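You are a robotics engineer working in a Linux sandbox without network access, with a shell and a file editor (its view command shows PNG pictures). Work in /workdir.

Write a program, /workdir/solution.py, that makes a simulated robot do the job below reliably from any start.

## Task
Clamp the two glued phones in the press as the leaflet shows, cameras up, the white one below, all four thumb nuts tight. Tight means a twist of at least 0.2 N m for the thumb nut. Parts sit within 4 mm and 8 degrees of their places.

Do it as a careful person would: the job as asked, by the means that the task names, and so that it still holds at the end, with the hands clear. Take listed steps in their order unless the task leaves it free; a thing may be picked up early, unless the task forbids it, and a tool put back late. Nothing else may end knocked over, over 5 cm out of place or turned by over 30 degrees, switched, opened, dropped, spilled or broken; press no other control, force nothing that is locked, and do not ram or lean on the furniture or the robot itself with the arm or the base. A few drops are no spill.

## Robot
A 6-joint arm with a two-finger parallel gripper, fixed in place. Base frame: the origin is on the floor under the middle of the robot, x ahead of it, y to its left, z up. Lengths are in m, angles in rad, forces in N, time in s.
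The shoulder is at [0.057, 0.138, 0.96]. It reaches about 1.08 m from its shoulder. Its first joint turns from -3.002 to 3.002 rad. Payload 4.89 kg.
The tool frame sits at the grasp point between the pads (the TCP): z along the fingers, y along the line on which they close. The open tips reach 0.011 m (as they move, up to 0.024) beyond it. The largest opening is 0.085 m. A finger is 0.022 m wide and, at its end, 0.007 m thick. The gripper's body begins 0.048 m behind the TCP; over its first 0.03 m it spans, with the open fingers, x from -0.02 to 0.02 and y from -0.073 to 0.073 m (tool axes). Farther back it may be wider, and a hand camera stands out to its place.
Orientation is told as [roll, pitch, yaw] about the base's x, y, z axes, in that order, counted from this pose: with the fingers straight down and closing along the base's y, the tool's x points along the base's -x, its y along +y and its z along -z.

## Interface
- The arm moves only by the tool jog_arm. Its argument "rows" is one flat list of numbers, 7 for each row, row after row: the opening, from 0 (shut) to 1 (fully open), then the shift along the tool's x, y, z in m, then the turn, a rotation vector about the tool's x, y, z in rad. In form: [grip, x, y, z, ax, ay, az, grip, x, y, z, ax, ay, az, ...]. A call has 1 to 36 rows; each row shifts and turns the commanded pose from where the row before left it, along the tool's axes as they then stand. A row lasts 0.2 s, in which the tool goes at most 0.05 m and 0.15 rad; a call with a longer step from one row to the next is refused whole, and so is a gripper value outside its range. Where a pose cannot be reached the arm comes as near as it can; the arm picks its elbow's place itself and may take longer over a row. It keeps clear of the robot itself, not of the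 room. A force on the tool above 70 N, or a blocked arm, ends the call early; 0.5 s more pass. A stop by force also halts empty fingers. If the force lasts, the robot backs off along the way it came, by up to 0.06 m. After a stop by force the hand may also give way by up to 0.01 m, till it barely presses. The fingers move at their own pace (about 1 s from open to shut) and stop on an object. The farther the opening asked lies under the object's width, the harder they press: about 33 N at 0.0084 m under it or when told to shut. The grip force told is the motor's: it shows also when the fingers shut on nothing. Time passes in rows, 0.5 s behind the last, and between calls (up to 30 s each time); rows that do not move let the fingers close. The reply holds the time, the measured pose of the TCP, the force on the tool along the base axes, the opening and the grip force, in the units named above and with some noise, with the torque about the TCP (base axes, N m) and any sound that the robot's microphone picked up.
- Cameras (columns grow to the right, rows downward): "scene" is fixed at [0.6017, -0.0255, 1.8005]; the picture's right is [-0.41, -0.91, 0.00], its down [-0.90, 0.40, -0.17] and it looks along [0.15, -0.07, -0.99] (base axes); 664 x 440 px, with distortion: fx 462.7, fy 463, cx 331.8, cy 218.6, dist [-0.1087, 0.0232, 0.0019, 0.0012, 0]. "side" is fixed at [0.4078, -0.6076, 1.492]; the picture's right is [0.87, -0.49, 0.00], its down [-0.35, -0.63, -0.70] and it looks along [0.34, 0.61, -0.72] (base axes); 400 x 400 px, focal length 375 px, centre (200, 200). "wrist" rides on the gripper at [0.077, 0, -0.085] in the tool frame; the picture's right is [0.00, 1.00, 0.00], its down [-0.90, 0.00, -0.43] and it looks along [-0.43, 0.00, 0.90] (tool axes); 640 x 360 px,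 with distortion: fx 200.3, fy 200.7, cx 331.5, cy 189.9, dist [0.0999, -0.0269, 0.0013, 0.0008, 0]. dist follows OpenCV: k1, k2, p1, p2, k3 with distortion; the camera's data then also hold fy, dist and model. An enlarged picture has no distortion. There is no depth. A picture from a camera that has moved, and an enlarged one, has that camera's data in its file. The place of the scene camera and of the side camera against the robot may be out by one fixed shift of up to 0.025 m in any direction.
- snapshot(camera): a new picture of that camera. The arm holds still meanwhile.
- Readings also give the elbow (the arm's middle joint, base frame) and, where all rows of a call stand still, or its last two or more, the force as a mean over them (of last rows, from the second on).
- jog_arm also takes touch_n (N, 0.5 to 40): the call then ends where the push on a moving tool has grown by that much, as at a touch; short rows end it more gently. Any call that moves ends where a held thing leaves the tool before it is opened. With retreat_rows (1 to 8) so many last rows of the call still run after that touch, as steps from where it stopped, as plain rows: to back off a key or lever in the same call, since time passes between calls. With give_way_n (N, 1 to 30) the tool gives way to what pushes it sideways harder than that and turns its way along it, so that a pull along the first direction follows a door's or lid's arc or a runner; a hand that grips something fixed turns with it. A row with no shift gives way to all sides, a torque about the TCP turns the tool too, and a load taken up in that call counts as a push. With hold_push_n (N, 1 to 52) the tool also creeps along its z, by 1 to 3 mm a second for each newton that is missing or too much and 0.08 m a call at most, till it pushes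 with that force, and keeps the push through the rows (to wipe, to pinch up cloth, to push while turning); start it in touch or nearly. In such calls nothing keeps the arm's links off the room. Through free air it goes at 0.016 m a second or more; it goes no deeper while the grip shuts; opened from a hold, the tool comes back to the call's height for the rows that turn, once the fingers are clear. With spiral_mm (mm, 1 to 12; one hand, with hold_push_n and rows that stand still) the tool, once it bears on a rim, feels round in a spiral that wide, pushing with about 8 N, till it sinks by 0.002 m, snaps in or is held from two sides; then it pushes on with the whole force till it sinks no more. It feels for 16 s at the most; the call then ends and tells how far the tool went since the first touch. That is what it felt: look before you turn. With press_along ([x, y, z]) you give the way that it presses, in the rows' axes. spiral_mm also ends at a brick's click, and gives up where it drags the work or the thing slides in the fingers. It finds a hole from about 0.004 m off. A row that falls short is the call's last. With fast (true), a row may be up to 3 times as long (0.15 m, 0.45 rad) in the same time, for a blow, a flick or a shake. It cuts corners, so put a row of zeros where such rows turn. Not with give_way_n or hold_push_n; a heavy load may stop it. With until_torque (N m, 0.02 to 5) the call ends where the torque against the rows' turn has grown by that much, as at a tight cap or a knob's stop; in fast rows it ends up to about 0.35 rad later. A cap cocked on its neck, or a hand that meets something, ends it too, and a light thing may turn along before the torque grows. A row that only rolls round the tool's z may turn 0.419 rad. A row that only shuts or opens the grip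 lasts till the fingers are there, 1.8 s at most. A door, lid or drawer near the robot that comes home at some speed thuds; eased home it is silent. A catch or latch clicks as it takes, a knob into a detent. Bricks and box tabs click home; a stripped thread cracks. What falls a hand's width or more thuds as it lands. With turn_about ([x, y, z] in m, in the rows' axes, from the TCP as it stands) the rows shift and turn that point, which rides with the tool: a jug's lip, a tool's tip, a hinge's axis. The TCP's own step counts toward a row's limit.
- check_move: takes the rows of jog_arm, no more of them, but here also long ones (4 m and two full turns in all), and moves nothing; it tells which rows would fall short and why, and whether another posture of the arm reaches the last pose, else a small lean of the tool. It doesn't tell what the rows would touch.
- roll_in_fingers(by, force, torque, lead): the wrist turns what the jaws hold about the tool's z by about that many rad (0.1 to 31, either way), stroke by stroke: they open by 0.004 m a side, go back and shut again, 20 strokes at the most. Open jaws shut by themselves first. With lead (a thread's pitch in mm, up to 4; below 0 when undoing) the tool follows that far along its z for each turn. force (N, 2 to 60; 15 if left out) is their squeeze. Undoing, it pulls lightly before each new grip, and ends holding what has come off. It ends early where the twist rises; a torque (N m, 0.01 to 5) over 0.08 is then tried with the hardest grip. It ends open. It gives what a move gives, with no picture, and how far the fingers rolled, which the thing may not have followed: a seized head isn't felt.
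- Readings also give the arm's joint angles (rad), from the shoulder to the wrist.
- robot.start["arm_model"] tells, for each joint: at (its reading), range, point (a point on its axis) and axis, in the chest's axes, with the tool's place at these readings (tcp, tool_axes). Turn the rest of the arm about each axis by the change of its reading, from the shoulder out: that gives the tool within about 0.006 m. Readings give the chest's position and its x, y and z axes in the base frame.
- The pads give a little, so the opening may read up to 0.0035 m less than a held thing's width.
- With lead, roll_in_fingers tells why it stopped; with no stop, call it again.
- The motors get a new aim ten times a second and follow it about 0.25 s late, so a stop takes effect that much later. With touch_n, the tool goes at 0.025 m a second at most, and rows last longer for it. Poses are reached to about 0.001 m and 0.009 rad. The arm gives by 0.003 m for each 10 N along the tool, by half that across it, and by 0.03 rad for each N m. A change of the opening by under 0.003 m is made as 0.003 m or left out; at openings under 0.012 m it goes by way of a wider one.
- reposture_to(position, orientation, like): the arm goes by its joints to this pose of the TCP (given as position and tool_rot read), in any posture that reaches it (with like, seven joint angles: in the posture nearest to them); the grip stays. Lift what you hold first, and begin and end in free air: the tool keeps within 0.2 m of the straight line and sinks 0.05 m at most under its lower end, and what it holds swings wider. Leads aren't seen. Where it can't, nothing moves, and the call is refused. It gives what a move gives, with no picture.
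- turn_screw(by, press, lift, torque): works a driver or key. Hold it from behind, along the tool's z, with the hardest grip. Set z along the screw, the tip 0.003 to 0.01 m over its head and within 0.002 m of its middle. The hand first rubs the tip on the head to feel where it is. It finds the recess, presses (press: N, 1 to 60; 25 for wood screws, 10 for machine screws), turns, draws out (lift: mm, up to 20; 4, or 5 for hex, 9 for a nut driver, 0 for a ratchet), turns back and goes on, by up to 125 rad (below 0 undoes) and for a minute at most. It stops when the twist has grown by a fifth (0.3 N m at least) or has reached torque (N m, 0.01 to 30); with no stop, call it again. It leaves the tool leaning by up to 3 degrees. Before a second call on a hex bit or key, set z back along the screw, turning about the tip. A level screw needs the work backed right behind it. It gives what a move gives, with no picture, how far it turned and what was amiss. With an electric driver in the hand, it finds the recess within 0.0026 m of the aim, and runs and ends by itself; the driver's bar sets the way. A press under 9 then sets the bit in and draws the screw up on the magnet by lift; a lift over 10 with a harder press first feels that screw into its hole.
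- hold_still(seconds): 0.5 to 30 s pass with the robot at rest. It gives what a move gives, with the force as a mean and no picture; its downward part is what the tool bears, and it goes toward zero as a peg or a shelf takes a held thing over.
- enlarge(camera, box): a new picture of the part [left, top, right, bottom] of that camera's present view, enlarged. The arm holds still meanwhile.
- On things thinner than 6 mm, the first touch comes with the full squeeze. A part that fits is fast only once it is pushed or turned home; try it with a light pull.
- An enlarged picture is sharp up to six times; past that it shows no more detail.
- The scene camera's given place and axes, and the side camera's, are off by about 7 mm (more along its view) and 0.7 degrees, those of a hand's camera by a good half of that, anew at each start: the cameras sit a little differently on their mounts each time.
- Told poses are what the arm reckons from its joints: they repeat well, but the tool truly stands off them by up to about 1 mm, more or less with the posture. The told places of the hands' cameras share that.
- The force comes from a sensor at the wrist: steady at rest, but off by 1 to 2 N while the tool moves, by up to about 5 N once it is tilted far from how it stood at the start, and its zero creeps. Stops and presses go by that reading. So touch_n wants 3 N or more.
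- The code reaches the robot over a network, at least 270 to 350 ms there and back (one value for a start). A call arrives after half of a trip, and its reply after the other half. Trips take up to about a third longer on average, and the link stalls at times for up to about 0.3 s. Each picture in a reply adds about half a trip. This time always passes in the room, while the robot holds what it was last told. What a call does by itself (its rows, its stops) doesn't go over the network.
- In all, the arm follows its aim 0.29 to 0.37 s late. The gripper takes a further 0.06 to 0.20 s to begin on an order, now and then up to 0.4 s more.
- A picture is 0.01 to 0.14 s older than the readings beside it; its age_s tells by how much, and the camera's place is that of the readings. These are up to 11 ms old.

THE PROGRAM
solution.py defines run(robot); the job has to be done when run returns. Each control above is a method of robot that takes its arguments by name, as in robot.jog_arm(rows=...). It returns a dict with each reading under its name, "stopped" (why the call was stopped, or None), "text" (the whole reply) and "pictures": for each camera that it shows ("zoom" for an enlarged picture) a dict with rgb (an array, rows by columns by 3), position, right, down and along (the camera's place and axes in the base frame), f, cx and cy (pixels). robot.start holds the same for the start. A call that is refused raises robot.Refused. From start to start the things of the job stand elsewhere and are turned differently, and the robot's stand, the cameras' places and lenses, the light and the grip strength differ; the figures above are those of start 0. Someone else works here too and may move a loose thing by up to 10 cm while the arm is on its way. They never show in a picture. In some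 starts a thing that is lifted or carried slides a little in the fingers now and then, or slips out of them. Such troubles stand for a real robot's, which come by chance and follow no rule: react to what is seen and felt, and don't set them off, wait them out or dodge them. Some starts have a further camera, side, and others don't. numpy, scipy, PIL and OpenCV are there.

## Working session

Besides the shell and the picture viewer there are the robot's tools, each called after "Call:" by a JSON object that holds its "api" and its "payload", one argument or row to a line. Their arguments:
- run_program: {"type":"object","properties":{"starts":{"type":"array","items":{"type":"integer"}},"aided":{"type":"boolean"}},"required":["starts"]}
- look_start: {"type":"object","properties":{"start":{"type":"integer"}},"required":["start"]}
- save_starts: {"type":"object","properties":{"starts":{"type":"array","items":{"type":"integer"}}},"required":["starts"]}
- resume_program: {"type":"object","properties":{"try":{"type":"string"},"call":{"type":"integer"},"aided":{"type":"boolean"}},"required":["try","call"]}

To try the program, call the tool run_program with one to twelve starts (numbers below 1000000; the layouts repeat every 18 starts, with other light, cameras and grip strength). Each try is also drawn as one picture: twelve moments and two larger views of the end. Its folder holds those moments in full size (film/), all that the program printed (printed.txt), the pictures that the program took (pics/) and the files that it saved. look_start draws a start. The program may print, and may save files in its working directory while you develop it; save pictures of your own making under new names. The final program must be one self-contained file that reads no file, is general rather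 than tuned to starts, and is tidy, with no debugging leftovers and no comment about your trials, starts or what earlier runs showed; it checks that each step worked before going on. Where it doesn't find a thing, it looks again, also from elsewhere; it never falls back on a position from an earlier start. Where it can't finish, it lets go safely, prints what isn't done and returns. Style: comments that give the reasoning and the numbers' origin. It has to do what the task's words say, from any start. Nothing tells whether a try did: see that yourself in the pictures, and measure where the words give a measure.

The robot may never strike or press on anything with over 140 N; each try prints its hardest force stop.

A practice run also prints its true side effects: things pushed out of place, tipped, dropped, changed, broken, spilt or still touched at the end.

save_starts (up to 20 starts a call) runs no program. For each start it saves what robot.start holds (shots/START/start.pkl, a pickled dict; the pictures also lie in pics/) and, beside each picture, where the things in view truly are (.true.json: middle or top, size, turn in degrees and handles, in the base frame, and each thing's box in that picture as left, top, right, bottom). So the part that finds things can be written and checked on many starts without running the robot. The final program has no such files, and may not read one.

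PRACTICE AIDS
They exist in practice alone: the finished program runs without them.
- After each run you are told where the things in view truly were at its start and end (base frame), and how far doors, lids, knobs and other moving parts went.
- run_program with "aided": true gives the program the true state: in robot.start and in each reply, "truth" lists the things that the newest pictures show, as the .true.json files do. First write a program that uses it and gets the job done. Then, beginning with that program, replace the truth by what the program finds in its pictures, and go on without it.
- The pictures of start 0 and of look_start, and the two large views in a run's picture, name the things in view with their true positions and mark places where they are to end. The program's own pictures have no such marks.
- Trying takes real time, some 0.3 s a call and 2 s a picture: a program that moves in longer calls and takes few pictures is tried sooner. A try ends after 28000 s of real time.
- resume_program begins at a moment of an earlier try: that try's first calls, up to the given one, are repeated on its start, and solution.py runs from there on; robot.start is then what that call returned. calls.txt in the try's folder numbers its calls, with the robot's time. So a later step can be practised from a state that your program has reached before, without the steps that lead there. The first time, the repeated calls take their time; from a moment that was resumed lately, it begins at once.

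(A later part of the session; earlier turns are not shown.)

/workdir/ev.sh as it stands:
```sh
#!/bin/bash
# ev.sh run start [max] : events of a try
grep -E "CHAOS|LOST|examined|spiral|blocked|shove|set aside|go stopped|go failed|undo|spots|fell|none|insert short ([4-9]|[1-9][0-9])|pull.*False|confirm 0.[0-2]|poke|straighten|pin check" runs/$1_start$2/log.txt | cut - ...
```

Call:
{"api": "run_program", "payload": {
  "starts": [18,19,20,21,22,23,24,25,26,27,29,32],
  "aided": true
}}

```text
start 18: the program ran to its end; ended at 848 s after 414 calls; force stops 0; side effects: none; picture: runs/016_start18/film.png
truly, at the start (base frame, m): silicone pad middle [0.687, 0.253, 0.734], turned 86.0 degrees; glued phone middle [0.688, -0.105, 0.735], turned 82.0 degrees; silicone pad middle [0.792, 0.147, 0.734], turned -90.0 degrees; glued phone middle [0.746, -0.265, 0.735], turned -107.0 degrees; silicone pad middle [0.893, 0.293, 0.734], turned 10.0 degrees; press plate middle [0.94, -0.259, 0.746], turned -59.0 degrees; stop pin middle [0.945, 0.195, 0.761], turned -90.0 degrees; stop pin middle [0.945, 0.155, 0.761], turned -90.0 degrees; buffer sleeve middle [1.078, 0.204, 0.737], turned 178.0 degrees; buffer sleeve middle [0.623, -0.309, 0.737], turned -13.0 degrees; buffer sleeve middle [0.913, 0.099, 0.737], turned -9.0 degrees; buffer sleeve middle [0.712, 0.008, 0.737], turned -59.0 degrees; thumb nut middle [0.643, 0.057, 0.737], turned -98.0 degrees; thumb nut middle [0.625, 0.0, 0.737], turned 107.0 degrees; thumb nut middle [0.925, -0.038, 0.737], turned 130.0 degrees; thumb nut middle [0.661, -0.242, 0.737], turned -171.0 degrees
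truly, at the end (base frame, m): silicone pad middle [0.841, -0.029, 0.752], turned 90.0 degrees; glued phone middle [0.841, -0.028, 0.761], turned -90.0 degrees; silicone pad middle [0.841, -0.029, 0.77], turned -90.0 degrees; glued phone middle [0.84, -0.029, 0.779], turned -90.0 degrees; silicone pad middle [0.84, -0.03, 0.788], turned -90.0 degrees; press plate middle [0.84, -0.029, 0.808], turned -90.0 degrees; stop pin middle [0.84, -0.1, 0.763], turned 154.0 degrees; stop pin middle [0.84, 0.041, 0.763], turned -90.0 degrees; buffer sleeve middle [0.807, -0.078, 0.807], turned 173.0 degrees; buffer sleeve middle [0.874, -0.078, 0.806], turned 17.0 degrees; buffer sleeve middle [0.874, 0.019, 0.806], turned -19.0 degrees; buffer sleeve middle [0.807, 0.018, 0.807], turned -58.0 degrees; thumb nut middle [0.643, 0.057, 0.737], turned -98.0 degrees; thumb nut middle [0.874, -0.078, 0.82], turned 74.0 degrees; thumb nut middle [0.925, -0.038, 0.737], turned 130.0 degrees; thumb nut middle [0.661, -0.242, 0.737], turned -171.0 degrees
The phones are clamped and all four nuts are tight.
real 928 sim 847

start 19: the program ran to its end; ended at 729 s after 354 calls; force stops 0; side effects: none; picture: runs/016_start19/film.png
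truly, at the start (base frame, m): silicone pad middle [0.611, 0.192, 0.734], turned 180.0 degrees; glued phone middle [0.624, -0.224, 0.735], turned -94.0 degrees; silicone pad middle [0.727, 0.151, 0.734], turned -93.0 degrees; glued phone middle [0.72, -0.251, 0.735], turned 97.0 degrees; silicone pad middle [0.737, 0.325, 0.734], turned -172.0 degrees; press plate middle [0.851, -0.264, 0.746], turned -69.0 degrees; stop pin middle [0.895, 0.195, 0.761], turned -90.0 degrees; stop pin middle [0.895, 0.155, 0.761], turned -90.0 degrees; buffer sleeve middle [0.822, 0.132, 0.737], turned 92.0 degrees; buffer sleeve middle [0.582, -0.072, 0.737], turned -141.0 degrees; buffer sleeve middle [0.864, 0.099, 0.737], turned 16.0 degrees; buffer sleeve middle [0.644, 0.122, 0.737], turned 96.0 degrees; thumb nut middle [0.652, -0.009, 0.737], turned 46.0 degrees; thumb nut middle [0.581, 0.27, 0.737], turned 10.0 degrees; thumb nut middle [0.583, 0.066, 0.737], turned -137.0 degrees; thumb nut middle [0.686, -0.115, 0.737], turned -90.0 degrees
truly, at the end (base frame, m): silicone pad middle [0.788, -0.03, 0.752], turned 90.0 degrees; glued phone middle [0.789, -0.03, 0.761], turned -90.0 degrees; silicone pad middle [0.79, -0.028, 0.77], turned -90.0 degrees; glued phone middle [0.79, -0.028, 0.779], turned -90.0 degrees; silicone pad middle [0.789, -0.03, 0.788], turned 90.0 degrees; press plate middle [0.79, -0.029, 0.808], turned -90.0 degrees; stop pin middle [0.789, -0.1, 0.763], turned -78.0 degrees; stop pin middle [0.79, 0.041, 0.763], turned -90.0 degrees; buffer sleeve middle [0.823, 0.018, 0.806], turned 82.0 degrees; buffer sleeve middle [0.823, -0.078, 0.806], turned -134.0 degrees; buffer sleeve middle [0.756, -0.077, 0.807], turned 2.0 degrees; buffer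 sleeve middle [0.757, 0.018, 0.808], turned 82.0 degrees; thumb nut middle [0.652, -0.009, 0.737], turned 46.0 degrees; thumb nut middle [0.581, 0.27, 0.737], turned 10.0 degrees; thumb nut middle [0.823, -0.078, 0.82], turned -172.0 degrees; thumb nut middle [0.686, -0.115, 0.737], turned -90.0 degrees
The phones are clamped and all four nuts are tight.
real 832 sim 728

start 20: the program ran to its end; ended at 933 s after 477 calls; force stops 0; side effects: none; picture: runs/016_start20/film.png
truly, at the start (base frame, m): silicone pad middle [0.585, 0.188, 0.734], turned -96.0 degrees; glued phone middle [0.586, -0.179, 0.735], turned -91.0 degrees; silicone pad middle [0.677, 0.196, 0.734], turned -86.0 degrees; glued phone middle [0.674, -0.182, 0.735], turned -101.0 degrees; silicone pad middle [0.734, 0.395, 0.734], turned 0.0 degrees; press plate middle [0.797, -0.226, 0.746], turned -112.0 degrees; stop pin middle [0.845, 0.245, 0.761], turned -90.0 degrees; stop pin middle [0.845, 0.205, 0.761], turned -90.0 degrees; buffer sleeve middle [0.765, 0.225, 0.737], turned -153.0 degrees; buffer sleeve middle [0.748, 0.172, 0.737], turned 53.0 degrees; buffer sleeve middle [0.525, 0.059, 0.737], turned -28.0 degrees; buffer sleeve middle [0.643, 0.06, 0.737], turned -16.0 degrees; thumb nut middle [0.618, -0.014, 0.737], turned 86.0 degrees; thumb nut middle [0.55, -0.05, 0.737], turned -31.0 degrees; thumb nut middle [0.517, -0.116, 0.737], turned 130.0 degrees; thumb nut middle [0.845, -0.076, 0.737], turned -109.0 degrees
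truly, at the end (base frame, m): silicone pad middle [0.739, 0.021, 0.752], turned -90.0 degrees; glued phone middle [0.739, 0.022, 0.761], turned -91.0 degrees; silicone pad middle [0.739, 0.022, 0.77], turned -90.0 degrees; glued phone middle [0.74, 0.023, 0.779], turned -91.0 degrees; silicone pad middle [0.741, 0.024, 0.788], turned -90.0 degrees; press plate middle [0.74, 0.019, 0.807], turned -90.0 degrees; stop pin middle [0.74, -0.051, 0.763], turned -82.0 degrees; stop pin middle [0.74, 0.092, 0.763], turned -91.0 degrees; buffer sleeve middle [0.705, -0.028, 0.807], turned -171.0 degrees; buffer sleeve middle [0.773, 0.068, 0.806], turned 37.0 degrees; buffer sleeve middle [0.774, -0.028, 0.806], turned 8.0 degrees; buffer sleeve middle [0.706, 0.068, 0.808], turned -21.0 degrees; thumb nut middle [0.618, -0.014, 0.737], turned 86.0 degrees; thumb nut middle [0.55, -0.05, 0.737], turned -31.0 degrees; thumb nut middle [0.773, -0.028, 0.82], turned 141.0 degrees; thumb nut middle [0.845, -0.076, 0.737], turned -109.0 degrees
The phones are clamped and all four nuts are tight.
real 1031 sim 933

start 21: the program ran to its end; ended at 796 s after 397 calls; force stops 0; side effects: none; picture: runs/016_start21/film.png
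truly, at the start (base frame, m): silicone pad middle [0.62, 0.109, 0.734], turned -77.0 degrees; glued phone middle [0.615, -0.415, 0.735], turned -97.0 degrees; silicone pad middle [0.712, 0.037, 0.734], turned -85.0 degrees; glued phone middle [0.718, -0.393, 0.735], turned -84.0 degrees; silicone pad middle [0.916, 0.161, 0.734], turned -9.0 degrees; press plate middle [0.848, -0.423, 0.746], turned 29.0 degrees; stop pin middle [0.895, 0.045, 0.761], turned -90.0 degrees; stop pin middle [0.895, 0.005, 0.761], turned -90.0 degrees; buffer sleeve middle [0.563, -0.319, 0.737], turned -37.0 degrees; buffer sleeve middle [0.693, -0.068, 0.737], turned -88.0 degrees; buffer sleeve middle [0.824, 0.034, 0.737], turned 28.0 degrees; buffer sleeve middle [0.918, -0.3, 0.737], turned 7.0 degrees; thumb nut middle [0.641, -0.002, 0.737], turned -97.0 degrees; thumb nut middle [0.687, -0.17, 0.737], turned -154.0 degrees; thumb nut middle [0.587, -0.176, 0.737], turned -78.0 degrees; thumb nut middle [0.677, -0.278, 0.737], turned 117.0 degrees
truly, at the end (base frame, m): silicone pad middle [0.79, -0.181, 0.752], turned -90.0 degrees; glued phone middle [0.79, -0.18, 0.761], turned -91.0 degrees; silicone pad middle [0.79, -0.182, 0.77], turned -90.0 degrees; glued phone middle [0.79, -0.182, 0.779], turned -90.0 degrees; silicone pad middle [0.79, -0.18, 0.788], turned -91.0 degrees; press plate middle [0.79, -0.181, 0.808], turned 90.0 degrees; stop pin middle [0.789, -0.252, 0.763], turned -90.0 degrees; stop pin middle [0.79, -0.111, 0.763], turned -100.0 degrees; buffer sleeve middle [0.823, -0.229, 0.806], turned -34.0 degrees; buffer sleeve middle [0.757, -0.133, 0.807], turned -87.0 degrees; buffer sleeve middle [0.824, -0.133, 0.807], turned 8.0 degrees; buffer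 sleeve middle [0.756, -0.229, 0.807], turned 8.0 degrees; thumb nut middle [0.641, -0.002, 0.737], turned -97.0 degrees; thumb nut middle [0.687, -0.17, 0.737], turned -154.0 degrees; thumb nut middle [0.823, -0.229, 0.821], turned -51.0 degrees; thumb nut middle [0.677, -0.278, 0.737], turned 117.0 degrees
The phones are clamped and all four nuts are tight.
real 926 sim 795

start 22: the program ran to its end; ended at 720 s after 366 calls; force stops 0; side effects: none; picture: runs/016_start22/film.png
truly, at the start (base frame, m): silicone pad middle [0.494, -0.423, 0.734], turned 116.0 degrees; glued phone middle [0.231, -0.626, 0.735], turned -131.0 degrees; silicone pad middle [0.61, -0.331, 0.734], turned -108.0 degrees; glued phone middle [0.311, -0.693, 0.735], turned -141.0 degrees; silicone pad middle [0.686, -0.485, 0.734], turned -140.0 degrees; press plate middle [0.35, -0.808, 0.746], turned -123.0 degrees; stop pin middle [0.735, -0.53, 0.761], turned -135.0 degrees; stop pin middle [0.707, -0.559, 0.761], turned -135.0 degrees; buffer sleeve middle [0.395, -0.6, 0.737], turned 58.0 degrees; buffer sleeve middle [0.339, -0.457, 0.737], turned -126.0 degrees; buffer sleeve middle [0.398, -0.886, 0.737], turned -2.0 degrees; buffer sleeve middle [0.134, -0.684, 0.737], turned -60.0 degrees; thumb nut middle [0.596, -0.465, 0.737], turned 150.0 degrees; thumb nut middle [0.377, -0.538, 0.737], turned -100.0 degrees; thumb nut middle [0.519, -0.756, 0.737], turned 104.0 degrees; thumb nut middle [0.406, -0.487, 0.737], turned -23.0 degrees
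truly, at the end (base frame, m): silicone pad middle [0.502, -0.616, 0.752], turned 45.0 degrees; glued phone middle [0.502, -0.615, 0.761], turned -135.0 degrees; silicone pad middle [0.502, -0.615, 0.77], turned -135.0 degrees; glued phone middle [0.503, -0.615, 0.779], turned -135.0 degrees; silicone pad middle [0.502, -0.616, 0.788], turned -135.0 degrees; press plate middle [0.503, -0.616, 0.808], turned -135.0 degrees; stop pin middle [0.453, -0.665, 0.763], turned -146.0 degrees; stop pin middle [0.551, -0.565, 0.763], turned -125.0 degrees; buffer sleeve middle [0.512, -0.557, 0.808], turned 64.0 degrees; buffer sleeve middle [0.492, -0.673, 0.806], turned -120.0 degrees; buffer sleeve middle [0.444, -0.625, 0.807], turned 31.0 degrees; buffer sleeve middle [0.56, -0.605, 0.806], turned -26.0 degrees; thumb nut middle [0.596, -0.465, 0.737], turned 150.0 degrees; thumb nut middle [0.377, -0.538, 0.737], turned -100.0 degrees; thumb nut middle [0.519, -0.756, 0.737], turned 104.0 degrees; thumb nut middle [0.492, -0.673, 0.82], turned 122.0 degrees
The phones are clamped and all four nuts are tight.
real 832 sim 720

start 23: the program ran to its end; ended at 1240 s after 586 calls; force stops 0; side effects: none; picture: runs/016_start23/film.png
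truly, at the start (base frame, m): silicone pad middle [0.612, 0.097, 0.734], turned -108.0 degrees; glued phone middle [0.599, -0.304, 0.735], turned -65.0 degrees; silicone pad middle [0.722, 0.076, 0.734], turned -84.0 degrees; glued phone middle [0.705, -0.337, 0.735], turned -89.0 degrees; silicone pad middle [0.831, 0.1, 0.734], turned -90.0 degrees; press plate middle [0.848, -0.34, 0.746], turned -98.0 degrees; stop pin middle [0.895, 0.095, 0.761], turned -90.0 degrees; stop pin middle [0.895, 0.055, 0.761], turned -90.0 degrees; buffer sleeve middle [0.755, 0.219, 0.737], turned -90.0 degrees; buffer sleeve middle [0.888, -0.161, 0.737], turned -121.0 degrees; buffer sleeve middle [0.67, -0.176, 0.737], turned -10.0 degrees; buffer sleeve middle [0.694, -0.223, 0.737], turned 11.0 degrees; thumb nut middle [0.699, -0.136, 0.737], turned -88.0 degrees; thumb nut middle [0.647, -0.062, 0.737], turned -124.0 degrees; thumb nut middle [0.587, -0.142, 0.737], turned 40.0 degrees; thumb nut middle [0.901, -0.218, 0.737], turned 28.0 degrees
truly, at the end (base frame, m): silicone pad middle [0.791, -0.129, 0.752], turned -90.0 degrees; glued phone middle [0.791, -0.128, 0.761], turned -90.0 degrees; silicone pad middle [0.791, -0.127, 0.77], turned -90.0 degrees; glued phone middle [0.79, -0.128, 0.779], turned -90.0 degrees; silicone pad middle [0.79, -0.129, 0.788], turned -90.0 degrees; press plate middle [0.791, -0.129, 0.808], turned -90.0 degrees; stop pin middle [0.79, -0.2, 0.763], turned -93.0 degrees; stop pin middle [0.79, -0.058, 0.763], turned -102.0 degrees; buffer sleeve middle [0.823, -0.081, 0.806], turned -113.0 degrees; buffer sleeve middle [0.756, -0.177, 0.807], turned -23.0 degrees; buffer sleeve middle [0.824, -0.177, 0.806], turned -10.0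 degrees; buffer sleeve middle [0.757, -0.081, 0.808], turned 21.0 degrees; thumb nut middle [0.699, -0.136, 0.737], turned -88.0 degrees; thumb nut middle [0.647, -0.062, 0.737], turned -124.0 degrees; thumb nut middle [0.823, -0.178, 0.82], turned -27.0 degrees; thumb nut middle [0.901, -0.218, 0.737], turned 28.0 degrees
The phones are clamped and all four nuts are tight.
real 1298 sim 1240

start 24: the program ran to its end; ended at 771 s after 387 calls; force stops 0; side effects: none; picture: runs/016_start24/film.png
truly, at the start (base frame, m): silicone pad middle [0.556, 0.214, 0.734], turned -57.0 degrees; glued phone middle [0.563, -0.27, 0.735], turned -55.0 degrees; silicone pad middle [0.717, 0.283, 0.734], turned 4.0 degrees; glued phone middle [0.68, -0.205, 0.735], turned -95.0 degrees; silicone pad middle [0.973, 0.25, 0.734], turned 100.0 degrees; press plate middle [0.804, -0.232, 0.746], turned -116.0 degrees; stop pin middle [0.845, 0.195, 0.761], turned -90.0 degrees; stop pin middle [0.845, 0.155, 0.761], turned -90.0 degrees; buffer sleeve middle [0.689, 0.145, 0.737], turned 19.0 degrees; buffer sleeve middle [0.764, 0.091, 0.737], turned 145.0 degrees; buffer sleeve middle [0.567, -0.076, 0.737], turned -54.0 degrees; buffer sleeve middle [0.652, -0.339, 0.737], turned 96.0 degrees; thumb nut middle [0.57, 0.014, 0.737], turned 131.0 degrees; thumb nut middle [0.644, 0.097, 0.737], turned -134.0 degrees; thumb nut middle [0.664, 0.199, 0.737], turned -98.0 degrees; thumb nut middle [0.614, -0.094, 0.737], turned 164.0 degrees
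truly, at the end (base frame, m): silicone pad middle [0.739, -0.03, 0.752], turned -90.0 degrees; glued phone middle [0.739, -0.031, 0.761], turned -89.0 degrees; silicone pad middle [0.741, -0.03, 0.77], turned -91.0 degrees; glued phone middle [0.74, -0.031, 0.779], turned -90.0 degrees; silicone pad middle [0.741, -0.03, 0.788], turned 90.0 degrees; press plate middle [0.741, -0.029, 0.808], turned -90.0 degrees; stop pin middle [0.74, -0.1, 0.763], turned -101.0 degrees; stop pin middle [0.74, 0.04, 0.763], turned -91.0 degrees; buffer sleeve middle [0.706, 0.018, 0.808], turned 8.0 degrees; buffer sleeve middle [0.707, -0.077, 0.807], turned 145.0 degrees; buffer sleeve middle [0.773, -0.078, 0.806], turned -31.0 degrees; buffer sleeve middle [0.773, 0.018, 0.807], turned 120.0 degrees; thumb nut middle [0.773, -0.078, 0.82], turned 55.0 degrees; thumb nut middle [0.644, 0.097, 0.737], turned -134.0 degrees; thumb nut middle [0.664, 0.199, 0.737], turned -98.0 degrees; thumb nut middle [0.614, -0.094, 0.737], turned 164.0 degrees
The phones are clamped and all four nuts are tight.
real 931 sim 771

start 25: the program ran to its end; ended at 764 s after 408 calls; force stops 0; side effects: none; picture: runs/016_start25/film.png
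truly, at the start (base frame, m): silicone pad middle [0.649, 0.268, 0.734], turned -91.0 degrees; glued phone middle [0.609, -0.251, 0.735], turned -2.0 degrees; silicone pad middle [0.728, 0.266, 0.734], turned -87.0 degrees; glued phone middle [0.73, -0.164, 0.735], turned -93.0 degrees; silicone pad middle [0.811, 0.265, 0.734], turned -84.0 degrees; press plate middle [0.85, -0.239, 0.746], turned -1.0 degrees; stop pin middle [0.895, 0.245, 0.761], turned -90.0 degrees; stop pin middle [0.895, 0.205, 0.761], turned -90.0 degrees; buffer sleeve middle [0.894, -0.017, 0.737], turned -78.0 degrees; buffer sleeve middle [0.655, -0.083, 0.737], turned 18.0 degrees; buffer sleeve middle [0.894, 0.151, 0.737], turned -69.0 degrees; buffer sleeve middle [0.559, -0.166, 0.737], turned -90.0 degrees; thumb nut middle [0.665, 0.02, 0.737], turned 23.0 degrees; thumb nut middle [0.799, 0.15, 0.737], turned -44.0 degrees; thumb nut middle [0.591, -0.075, 0.737], turned -164.0 degrees; thumb nut middle [0.825, -0.12, 0.737], turned -145.0 degrees
truly, at the end (base frame, m): silicone pad middle [0.791, 0.02, 0.752], turned -90.0 degrees; glued phone middle [0.791, 0.02, 0.761], turned -90.0 degrees; silicone pad middle [0.79, 0.021, 0.77], turned -90.0 degrees; glued phone middle [0.791, 0.021, 0.779], turned -90.0 degrees; silicone pad middle [0.79, 0.02, 0.788], turned -89.0 degrees; press plate middle [0.791, 0.02, 0.808], turned 90.0 degrees; stop pin middle [0.791, -0.05, 0.763], turned -89.0 degrees; stop pin middle [0.79, 0.09, 0.763], turned -88.0 degrees; buffer sleeve middle [0.823, 0.068, 0.806], turned -63.0 degrees; buffer sleeve middle [0.757, 0.068, 0.808], turned 31.0 degrees; buffer sleeve middle [0.757, -0.028, 0.807], turned -88.0 degrees; buffer sleeve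 middle [0.824, -0.028, 0.806], turned -65.0 degrees; thumb nut middle [0.665, 0.02, 0.737], turned 23.0 degrees; thumb nut middle [0.799, 0.15, 0.737], turned -44.0 degrees; thumb nut middle [0.824, -0.028, 0.82], turned 3.0 degrees; thumb nut middle [0.825, -0.12, 0.737], turned -145.0 degrees
The phones are clamped and all four nuts are tight.
real 839 sim 764

start 26: the program ran to its end; ended at 668 s after 358 calls; force stops 0; side effects: none; picture: runs/016_start26/film.png
truly, at the start (base frame, m): silicone pad middle [0.663, 0.302, 0.734], turned -50.0 degrees; glued phone middle [0.515, -0.232, 0.735], turned -107.0 degrees; silicone pad middle [0.867, 0.297, 0.734], turned 72.0 degrees; glued phone middle [0.622, -0.235, 0.735], turned -91.0 degrees; silicone pad middle [0.565, 0.061, 0.734], turned 81.0 degrees; press plate middle [0.743, -0.224, 0.746], turned -120.0 degrees; stop pin middle [0.795, 0.195, 0.761], turned -90.0 degrees; stop pin middle [0.795, 0.155, 0.761], turned -90.0 degrees; buffer sleeve middle [0.655, 0.117, 0.737], turned -95.0 degrees; buffer sleeve middle [0.594, -0.126, 0.737], turned -100.0 degrees; buffer sleeve middle [0.762, 0.086, 0.737], turned 96.0 degrees; buffer sleeve middle [0.704, -0.343, 0.737], turned 134.0 degrees; thumb nut middle [0.674, 0.169, 0.737], turned -145.0 degrees; thumb nut middle [0.489, 0.135, 0.737], turned 14.0 degrees; thumb nut middle [0.492, -0.077, 0.737], turned 26.0 degrees; thumb nut middle [0.58, -0.071, 0.737], turned -76.0 degrees
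truly, at the end (base frame, m): silicone pad middle [0.69, -0.029, 0.77], turned -90.0 degrees; glued phone middle [0.69, -0.029, 0.761], turned -89.0 degrees; silicone pad middle [0.69, -0.029, 0.788], turned 90.0 degrees; glued phone middle [0.691, -0.03, 0.779], turned -90.0 degrees; silicone pad middle [0.689, -0.03, 0.752], turned 90.0 degrees; press plate middle [0.69, -0.031, 0.808], turned -90.0 degrees; stop pin middle [0.69, -0.1, 0.763], turned -90.0 degrees; stop pin middle [0.69, 0.041, 0.763], turned -91.0 degrees; buffer sleeve middle [0.657, 0.019, 0.807], turned -104.0 degrees; buffer sleeve middle [0.724, -0.077, 0.807], turned -88.0 degrees; buffer sleeve middle [0.724, 0.019, 0.807], turned 76.0 degrees; buffer sleeve middle [0.656, -0.078, 0.806], turned -162.0 degrees; thumb nut middle [0.674, 0.169, 0.737], turned -145.0 degrees; thumb nut middle [0.489, 0.135, 0.737], turned 14.0 degrees; thumb nut middle [0.512, -0.028, 0.737], turned -57.0 degrees; thumb nut middle [0.58, -0.071, 0.737], turned -76.0 degrees
Not finished: the arm did not get through (out of reach). Left to do: fit 4 x thumb nut, tighten 4 x thumb nut.
real 687 sim 668

start 27: the program ran to its end; ended at 633 s after 340 calls; force stops 0; side effects: none; picture: runs/016_start27/film.png
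truly, at the start (base frame, m): silicone pad middle [0.626, 0.199, 0.734], turned -172.0 degrees; glued phone middle [0.592, -0.373, 0.735], turned -87.0 degrees; silicone pad middle [0.67, 0.075, 0.734], turned -88.0 degrees; glued phone middle [0.688, -0.322, 0.735], turned -87.0 degrees; silicone pad middle [0.767, 0.062, 0.734], turned -98.0 degrees; press plate middle [0.803, -0.332, 0.746], turned -2.0 degrees; stop pin middle [0.845, 0.095, 0.761], turned -90.0 degrees; stop pin middle [0.845, 0.055, 0.761], turned -90.0 degrees; buffer sleeve middle [0.545, 0.017, 0.737], turned 30.0 degrees; buffer sleeve middle [0.555, -0.05, 0.737], turned 89.0 degrees; buffer sleeve middle [0.596, 0.013, 0.737], turned -163.0 degrees; buffer sleeve middle [0.608, 0.123, 0.737], turned -112.0 degrees; thumb nut middle [0.596, -0.173, 0.737], turned -25.0 degrees; thumb nut middle [0.592, -0.256, 0.737], turned 22.0 degrees; thumb nut middle [0.616, -0.078, 0.737], turned 52.0 degrees; thumb nut middle [0.523, -0.102, 0.737], turned 122.0 degrees
truly, at the end (base frame, m): silicone pad middle [0.74, -0.128, 0.752], turned 90.0 degrees; glued phone middle [0.739, -0.128, 0.761], turned -90.0 degrees; silicone pad middle [0.739, -0.129, 0.77], turned -90.0 degrees; glued phone middle [0.739, -0.13, 0.778], turned -90.0 degrees; silicone pad middle [0.741, -0.13, 0.787], turned -89.0 degrees; press plate middle [0.74, -0.129, 0.807], turned 90.0 degrees; stop pin middle [0.74, -0.2, 0.763], turned -100.0 degrees; stop pin middle [0.74, -0.058, 0.763], turned -94.0 degrees; buffer sleeve middle [0.774, -0.178, 0.806], turned 21.0 degrees; buffer sleeve middle [0.706, -0.082, 0.807], turned 81.0 degrees; buffer sleeve middle [0.773, -0.083, 0.806], turned -156.0 degrees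; buffer sleeve middle [0.706, -0.179, 0.806], turned -141.0 degrees; thumb nut middle [0.596, -0.173, 0.737], turned -25.0 degrees; thumb nut middle [0.592, -0.256, 0.737], turned 22.0 degrees; thumb nut middle [0.616, -0.078, 0.737], turned 52.0 degrees; thumb nut middle [0.774, -0.178, 0.82], turned -152.0 degrees
The phones are clamped and all four nuts are tight.
real 742 sim 633

start 29: the program ran to its end; ended at 768 s after 401 calls; force stops 0; side effects: none; picture: runs/016_start29/film.png
truly, at the start (base frame, m): silicone pad middle [0.512, 0.187, 0.734], turned 100.0 degrees; glued phone middle [0.54, -0.239, 0.735], turned 81.0 degrees; silicone pad middle [0.625, 0.192, 0.734], turned -97.0 degrees; glued phone middle [0.635, -0.232, 0.735], turned -89.0 degrees; silicone pad middle [0.858, 0.31, 0.734], turned -25.0 degrees; press plate middle [0.745, -0.235, 0.746], turned -82.0 degrees; stop pin middle [0.795, 0.195, 0.761], turned -90.0 degrees; stop pin middle [0.795, 0.155, 0.761], turned -90.0 degrees; buffer sleeve middle [0.779, -0.095, 0.737], turned -113.0 degrees; buffer sleeve middle [0.811, -0.024, 0.737], turned -14.0 degrees; buffer sleeve middle [0.772, 0.001, 0.737], turned 102.0 degrees; buffer sleeve middle [0.529, 0.017, 0.737], turned 150.0 degrees; thumb nut middle [0.574, -0.009, 0.737], turned -170.0 degrees; thumb nut middle [0.707, 0.156, 0.737], turned -175.0 degrees; thumb nut middle [0.474, -0.038, 0.737], turned -1.0 degrees; thumb nut middle [0.572, -0.103, 0.737], turned 74.0 degrees
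truly, at the end (base frame, m): silicone pad middle [0.691, -0.029, 0.752], turned 90.0 degrees; glued phone middle [0.692, -0.029, 0.761], turned -90.0 degrees; silicone pad middle [0.692, -0.03, 0.77], turned -90.0 degrees; glued phone middle [0.692, -0.031, 0.779], turned -90.0 degrees; silicone pad middle [0.691, -0.029, 0.788], turned -90.0 degrees; press plate middle [0.691, -0.029, 0.808], turned -90.0 degrees; stop pin middle [0.692, -0.1, 0.763], turned -89.0 degrees; stop pin middle [0.691, 0.04, 0.763], turned -100.0 degrees; buffer sleeve middle [0.724, 0.018, 0.806], turned -97.0 degrees; buffer sleeve middle [0.658, -0.078, 0.807], turned -23.0 degrees; buffer sleeve middle [0.657, 0.018, 0.807], turned 106.0 degrees; buffer sleeve middle [0.725, -0.077, 0.806], turned 153.0 degrees; thumb nut middle [0.571, -0.012, 0.737], turned -177.0 degrees; thumb nut middle [0.707, 0.156, 0.737], turned -175.0 degrees; thumb nut middle [0.725, -0.078, 0.82], turned -163.0 degrees; thumb nut middle [0.572, -0.103, 0.737], turned 74.0 degrees
The phones are clamped and all four nuts are tight.
real 896 sim 768

start 32: the program ran to its end; ended at 774 s after 385 calls; force stops 0; side effects: none; picture: runs/016_start32/film.png
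truly, at the start (base frame, m): silicone pad middle [0.692, 0.066, 0.734], turned -95.0 degrees; glued phone middle [0.662, -0.303, 0.735], turned 126.0 degrees; silicone pad middle [0.82, 0.052, 0.734], turned -91.0 degrees; glued phone middle [0.768, -0.321, 0.735], turned -89.0 degrees; silicone pad middle [0.907, 0.214, 0.734], turned -169.0 degrees; press plate middle [0.874, -0.376, 0.746], turned -85.0 degrees; stop pin middle [0.945, 0.095, 0.761], turned -90.0 degrees; stop pin middle [0.945, 0.055, 0.761], turned -90.0 degrees; buffer sleeve middle [0.933, -0.141, 0.737], turned 60.0 degrees; buffer sleeve middle [0.614, -0.037, 0.737], turned 114.0 degrees; buffer sleeve middle [0.777, 0.192, 0.737], turned 24.0 degrees; buffer sleeve middle [0.966, -0.429, 0.737], turned 106.0 degrees; thumb nut middle [0.693, -0.066, 0.737], turned -81.0 degrees; thumb nut middle [0.739, -0.19, 0.737], turned -133.0 degrees; thumb nut middle [0.689, -0.125, 0.737], turned -125.0 degrees; thumb nut middle [0.685, -0.182, 0.737], turned 113.0 degrees
truly, at the end (base frame, m): silicone pad middle [0.84, -0.129, 0.752], turned -90.0 degrees; glued phone middle [0.841, -0.13, 0.761], turned -90.0 degrees; silicone pad middle [0.841, -0.129, 0.77], turned -90.0 degrees; glued phone middle [0.84, -0.129, 0.779], turned -90.0 degrees; silicone pad middle [0.841, -0.129, 0.788], turned 90.0 degrees; press plate middle [0.841, -0.13, 0.808], turned -90.0 degrees; stop pin middle [0.84, -0.2, 0.763], turned -90.0 degrees; stop pin middle [0.84, -0.059, 0.763], turned -83.0 degrees; buffer sleeve middle [0.874, -0.082, 0.806], turned 61.0 degrees; buffer sleeve middle [0.874, -0.177, 0.806], turned 114.0 degrees; buffer sleeve middle [0.807, -0.082, 0.808], turned -8.0 degrees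; buffer sleeve middle [0.807, -0.177, 0.807], turned 156.0 degrees; thumb nut middle [0.874, -0.178, 0.82], turned 12.0 degrees; thumb nut middle [0.739, -0.19, 0.737], turned -133.0 degrees; thumb nut middle [0.689, -0.125, 0.737], turned -125.0 degrees; thumb nut middle [0.685, -0.182, 0.737], turned 113.0 degrees
The phones are clamped and all four nuts are tight.
real 838 sim 774
```

```bash
cd /workdir; grep -c CHAOS runs/016*/log.txt | cut -d_ -f2 | tr '\n' ' '; echo; for s in 20 23 19; do grep FINAL runs/016_start$s/log.txt | cut -c1-400; done; grep -h "pin check" runs/016*/log.txt | awk '{print $4}' | sort | sed -n '1,4p;$p' | tr '\n' ' '; echo; echo --- 20; ./ev.sh 016 20 60 135; echo --- 26; tail -22 runs/016_start26/log.txt | grep -v hypoth | cut -c1-330 | head -12
```

```text
start18/log.txt:5 start19/log.txt:2 start20/log.txt:7 start21/log.txt:5 start22/log.txt:3 start23/log.txt:4 start24/log.txt:5 start25/log.txt:5 start26/log.txt:4 start27/log.txt:4 start29/log.txt:1 start32/log.txt:5 
 929.5 FINAL (epad,-1,0,23,0) (phone,-2,0,32,1) (ppin,-72,1,34,5) (ppin,71,1,34,0) (epad,-2,0,41,1) (phone,-3,1,50,1) (epad,-4,2,59,1) (leeve,48,35,77,0) (leeve,-48,34,77,1) (leeve,48,-34,78,1) (plate,1,1,78,1) (leeve,-48,-33,79,1) (bnut,48,34,91,0)
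1236.9 FINAL (epad,0,1,23,1) (phone,-1,1,32,1) (ppin,71,0,34,0) (ppin,-71,0,34,2) (epad,-2,1,41,1) (phone,-1,0,50,1) (epad,0,0,59,1) (leeve,48,34,77,1) (leeve,-48,33,77,1) (leeve,48,-34,78,1) (plate,0,1,79,1) (leeve,-48,-33,79,1) (bnut,49,33,91,0)
 725.3 FINAL (epad,0,-2,22,0) (phone,0,-1,31,1) (ppin,-71,0,33,0) (ppin,70,-1,33,0) (epad,-2,0,40,1) (phone,-2,0,49,1) (epad,0,-1,58,1) (leeve,-48,33,76,1) (leeve,48,33,76,1) (leeve,47,-34,77,1) (plate,-1,0,78,1) (leeve,-48,-33,78,1) (bnut,48,33,90,0)
0.66 0.67 0.67 0.68 1.00 
--- 20
 166.0 CHAOS drop white phone [  0.   0. 103.]
 169.4 insert short 68.3  [-0.1, -0.5, 1.2] 0.0484
 169.4 LOST white phone 0.0484 [ -1.8   0.2 115.4] [-179.6   -0.2    0.2] 
 191.5 examined white phone [-0.  0.] score 0.85 at [-1.8 -0.6 32.3] lean 0 s017 TRUTH off [-2. -0.  1.] tilt 0
 191.5 fell into its seat
 196.3 pin check 0.91 tint 0.91 lean 2.4 [-0.1  2.1] s018 TRUTH off [-1. -0. -1.] tilt 2
 202.5 pin check 0.67 tint 0.98 lean 0.5 [ 0.4 -0.3] s019 TRUTH off [-1. -0. -1.] tilt 0
 225.1 CHAOS drop silicone pad [ 0.  1. 62.]
 228.5 insert short 18.9  [0.1, 0.1, 0.9] 0.0463
 228.5 LOST silicone pad 0.0463 [-1.5  0.8 77.5] [180.   -0.4   0.8] 
 251.1 examined silicone pad [0. 1.] score 0.88 at [-1.4 -0.4 40.8] lean 0 s023 TRUTH off [-2.  0.  0.] tilt 0
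 251.1 fell into its seat
 255.8 pin check 0.92 tint 0.91 lean 2.6 [0.1 2.2] s024 TRUTH off [-1. -0. -1.] tilt 3
 261.9 pin check 0.77 tint 1.00 lean 0.7 [ 0.4 -0.6] s025 TRUTH off [-1. -1. -1.] tilt 0
 282.5 insert short 27.2 stopped in row 9: the force on the tool changed by [0.5, 0.6, -1.1] 0.0568
 283.7 CHAOS drop green phone [ 1.  1. 94.]
 287.1 go stopped: the held thing left the tool 0.0484
 287.1 LOST green phone 0.0484 [ -2.8  -0.3 128. ] [-180.    -0.2   -0.6] 
 309.1 examined green phone [-0.  0.] score 0.87 at [-1.8 -0.4 50.2] lean 0 s029 TRUTH off [-2. -0.  1.] tilt 0
 309.1 fell into its seat
 313.6 pin check 0.95 tint 0.94 lean 2.9 [-0.   2.5] s030 TRUTH off [-1.  0. -1.] tilt 3
 319.7 pin check 0.91 tint 1.00 lean 0.5 [ 0.5 -0.1] s031 TRUTH off [-1. -0. -1.] tilt 0
 344.2 examined silicone pad [-375.   -7.] score 0.99 at [-374.2   -6.1    5. ] lean 0 s033 TRUTH off [-2. -1.  1.] tilt 0
 399.3 CHAOS drop press plate [123.  29. 128.]
 402.5 go stopped: the held thing left the tool 0.0148
 402.5 LOST press plate 0.0148 [ 92.8  21.4 160.9] [ -5.1 179.7   0.2] 
 429.0 examined press plate [93. 21.] score 0.54 at [121.   20.4  39.9] lean 32 s037 TRUTH off [-3. -3.  3.] tilt 29
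 449.2 CHAOS drop press plate [ 81.  13. 150.]
 452.5 go stopped: the held thing left the tool 0.0153
 452.5 LOST press plate 0.0153 [ 65.5  10.3 175.9] [ -29.8 -176.1    6.5] 
 479.5 examined press plate [60. 10.] score 0.66 at [ 87.  -23.   54.5] lean 51 s038 TRUTH off [-1. -1.  0.] tilt 51
 507.5 insert short 31.5 stopped in row 4: the force on the tool changed by [2.1, 0.3, -2.5] 0.0237
 514.5 insert short 31.2 stopped in row 4: the force on the tool changed by [1.7, 0.7, -2.1] 0.0237
 524.5 insert short 30.7 stopped in row 4: the force on the tool changed by [1.5, 0.5, -2.9] 0.0237
 534.3 insert short 31.9 stopped in row 3: the force on the tool changed by [1.4, 0.6, -1.9] 0.0237
 541.3 insert short 32.2 stopped in row 3: the force on the tool changed by [2.1, 0.6, 0.0] 0.0237
 558.8 pin check 0.99 tint 1.00 lean 3.8 [-0.2  3.3] s045 TRUTH off [-1. -0. -1.] tilt 4
 564.9 pin check 0.88 tint 0.99 lean 0.9 [ 0.5 -0.7] s046 TRUTH off [-1. -1. -1.] tilt 0
 580.2 go stopped: stopped in row 4: the held thing left the tool; the commanded pose is  0.0084
 580.2 LOST buffer sleeve 0.0084 [   1.3 -101.4  152.9] [179.3  15.6   0. ] stopped in row 4: the held thing left the tool; the command
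 602.2 examined buffer sleeve [   1. -101.] score 0.87 at [ -22.4 -168.5    7. ] lean 0 s049 TRUTH off [-2. -0. -1.] tilt 0
 628.4 examined buffer sleeve [ -22. -169.] score 0.88 at [ -22.5 -168.4    7. ] lean 0 s050 TRUTH off [-2.  0. -1.] tilt 0
 729.7 CHAOS drop buffer sleeve [ 48. -34. 104.]
 733.3 LOST buffer sleeve 0.0099 [ 47.9 -33.  124.5] [-76.2 162.9   0.2] 
 758.6 examined buffer sleeve [ 48. -34.] score 0.80 at [ 48.3 -33.6  77. ] lean 0 s061 TRUTH off [-1. -1.  0.] tilt 0
 758.6 fell into its seat
 782.9 CHAOS drop thumb nut [ 62.  -5. 135.]
 786.3 go stopped: the held thing left the tool 0.0172
 786.3 LOST thumb nut 0.0172 [ 58.7   0.7 152.4] [-177.2  -31.3   -0.4] 
 808.0 examined thumb nut [59.  1.] score 0.93 at [62.5 -5.8 80. ] lean 0 s064 TRUTH off [-1. -1.  0.] tilt 0
--- 26
 646.8 examined thumb nut [  48. -186.] score 0.95 at [  -1.5 -177.7    5. ] lean 180 s054 TRUTH off [ 0. -1.  0.] tilt 180
 646.8   best of 1680 (0.1s) cost 37.4/37.5 gap 40.8 yaw/lean -161.0 [ 0. 60.  0.] spare 0.629 j6 2.12 w 26.0 True
 658.6 go failed [469.6 -43.6 869.9] [-146.1  -24.5  -84.4] [488.4 -38.8 879.6] [-151.9  -28.9  -72.2] [-0.911, 0.131, 0.0, 2.775, 3.234, 0.73, 2.002] time_s: 658.6
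position: [0.4884, -0.0388, 0.8796]
tool_rot: [-0.005, 0.888, -2.768]
contact_force: [0.8, -0.5, 0.5]
moment: [0.01, 0.14, 0.13]
gripper_width: 0.0353
gripper_force: 0.1
joint angles: [-0.911, 0.131, 0.0, 2.775, 3.234, 0.73, 2.002]
elbow: [0.1001, -0.0399, 1.381]
out of reach, approach
```

```bash
cd /workdir && wc -l parts/*.py && cat build.py
```

```text
   240 parts/10_geometry.py
    44 parts/15_debug.py
   201 parts/20_vision.py
   316 parts/30_finding.py
   164 parts/40_arm.py
   154 parts/50_room.py
   424 parts/60_bench.py
   516 parts/70_job.py
  2059 total
import glob,sys,re
files=sorted(glob.glob('/workdir/parts/*.py'))
src='\n\n'.join(open(f).read().strip('\n')+'\n' for f in files)
extra=[a for a in sys.argv[1:] if a.endswith('.py')]
if 'final' in sys.argv:
    src=''.join(l for l in src.splitlines(True) if '#DBG' not in l)
    src=re.sub(r'\n{4,}','\n\n\n',src)
for e in extra: src+='\n\n'+open(e).read()
open('/workdir/solution.py','w').write(src)
compile(src,'solution.py','exec'); print(len(src.splitlines()),'lines')
```

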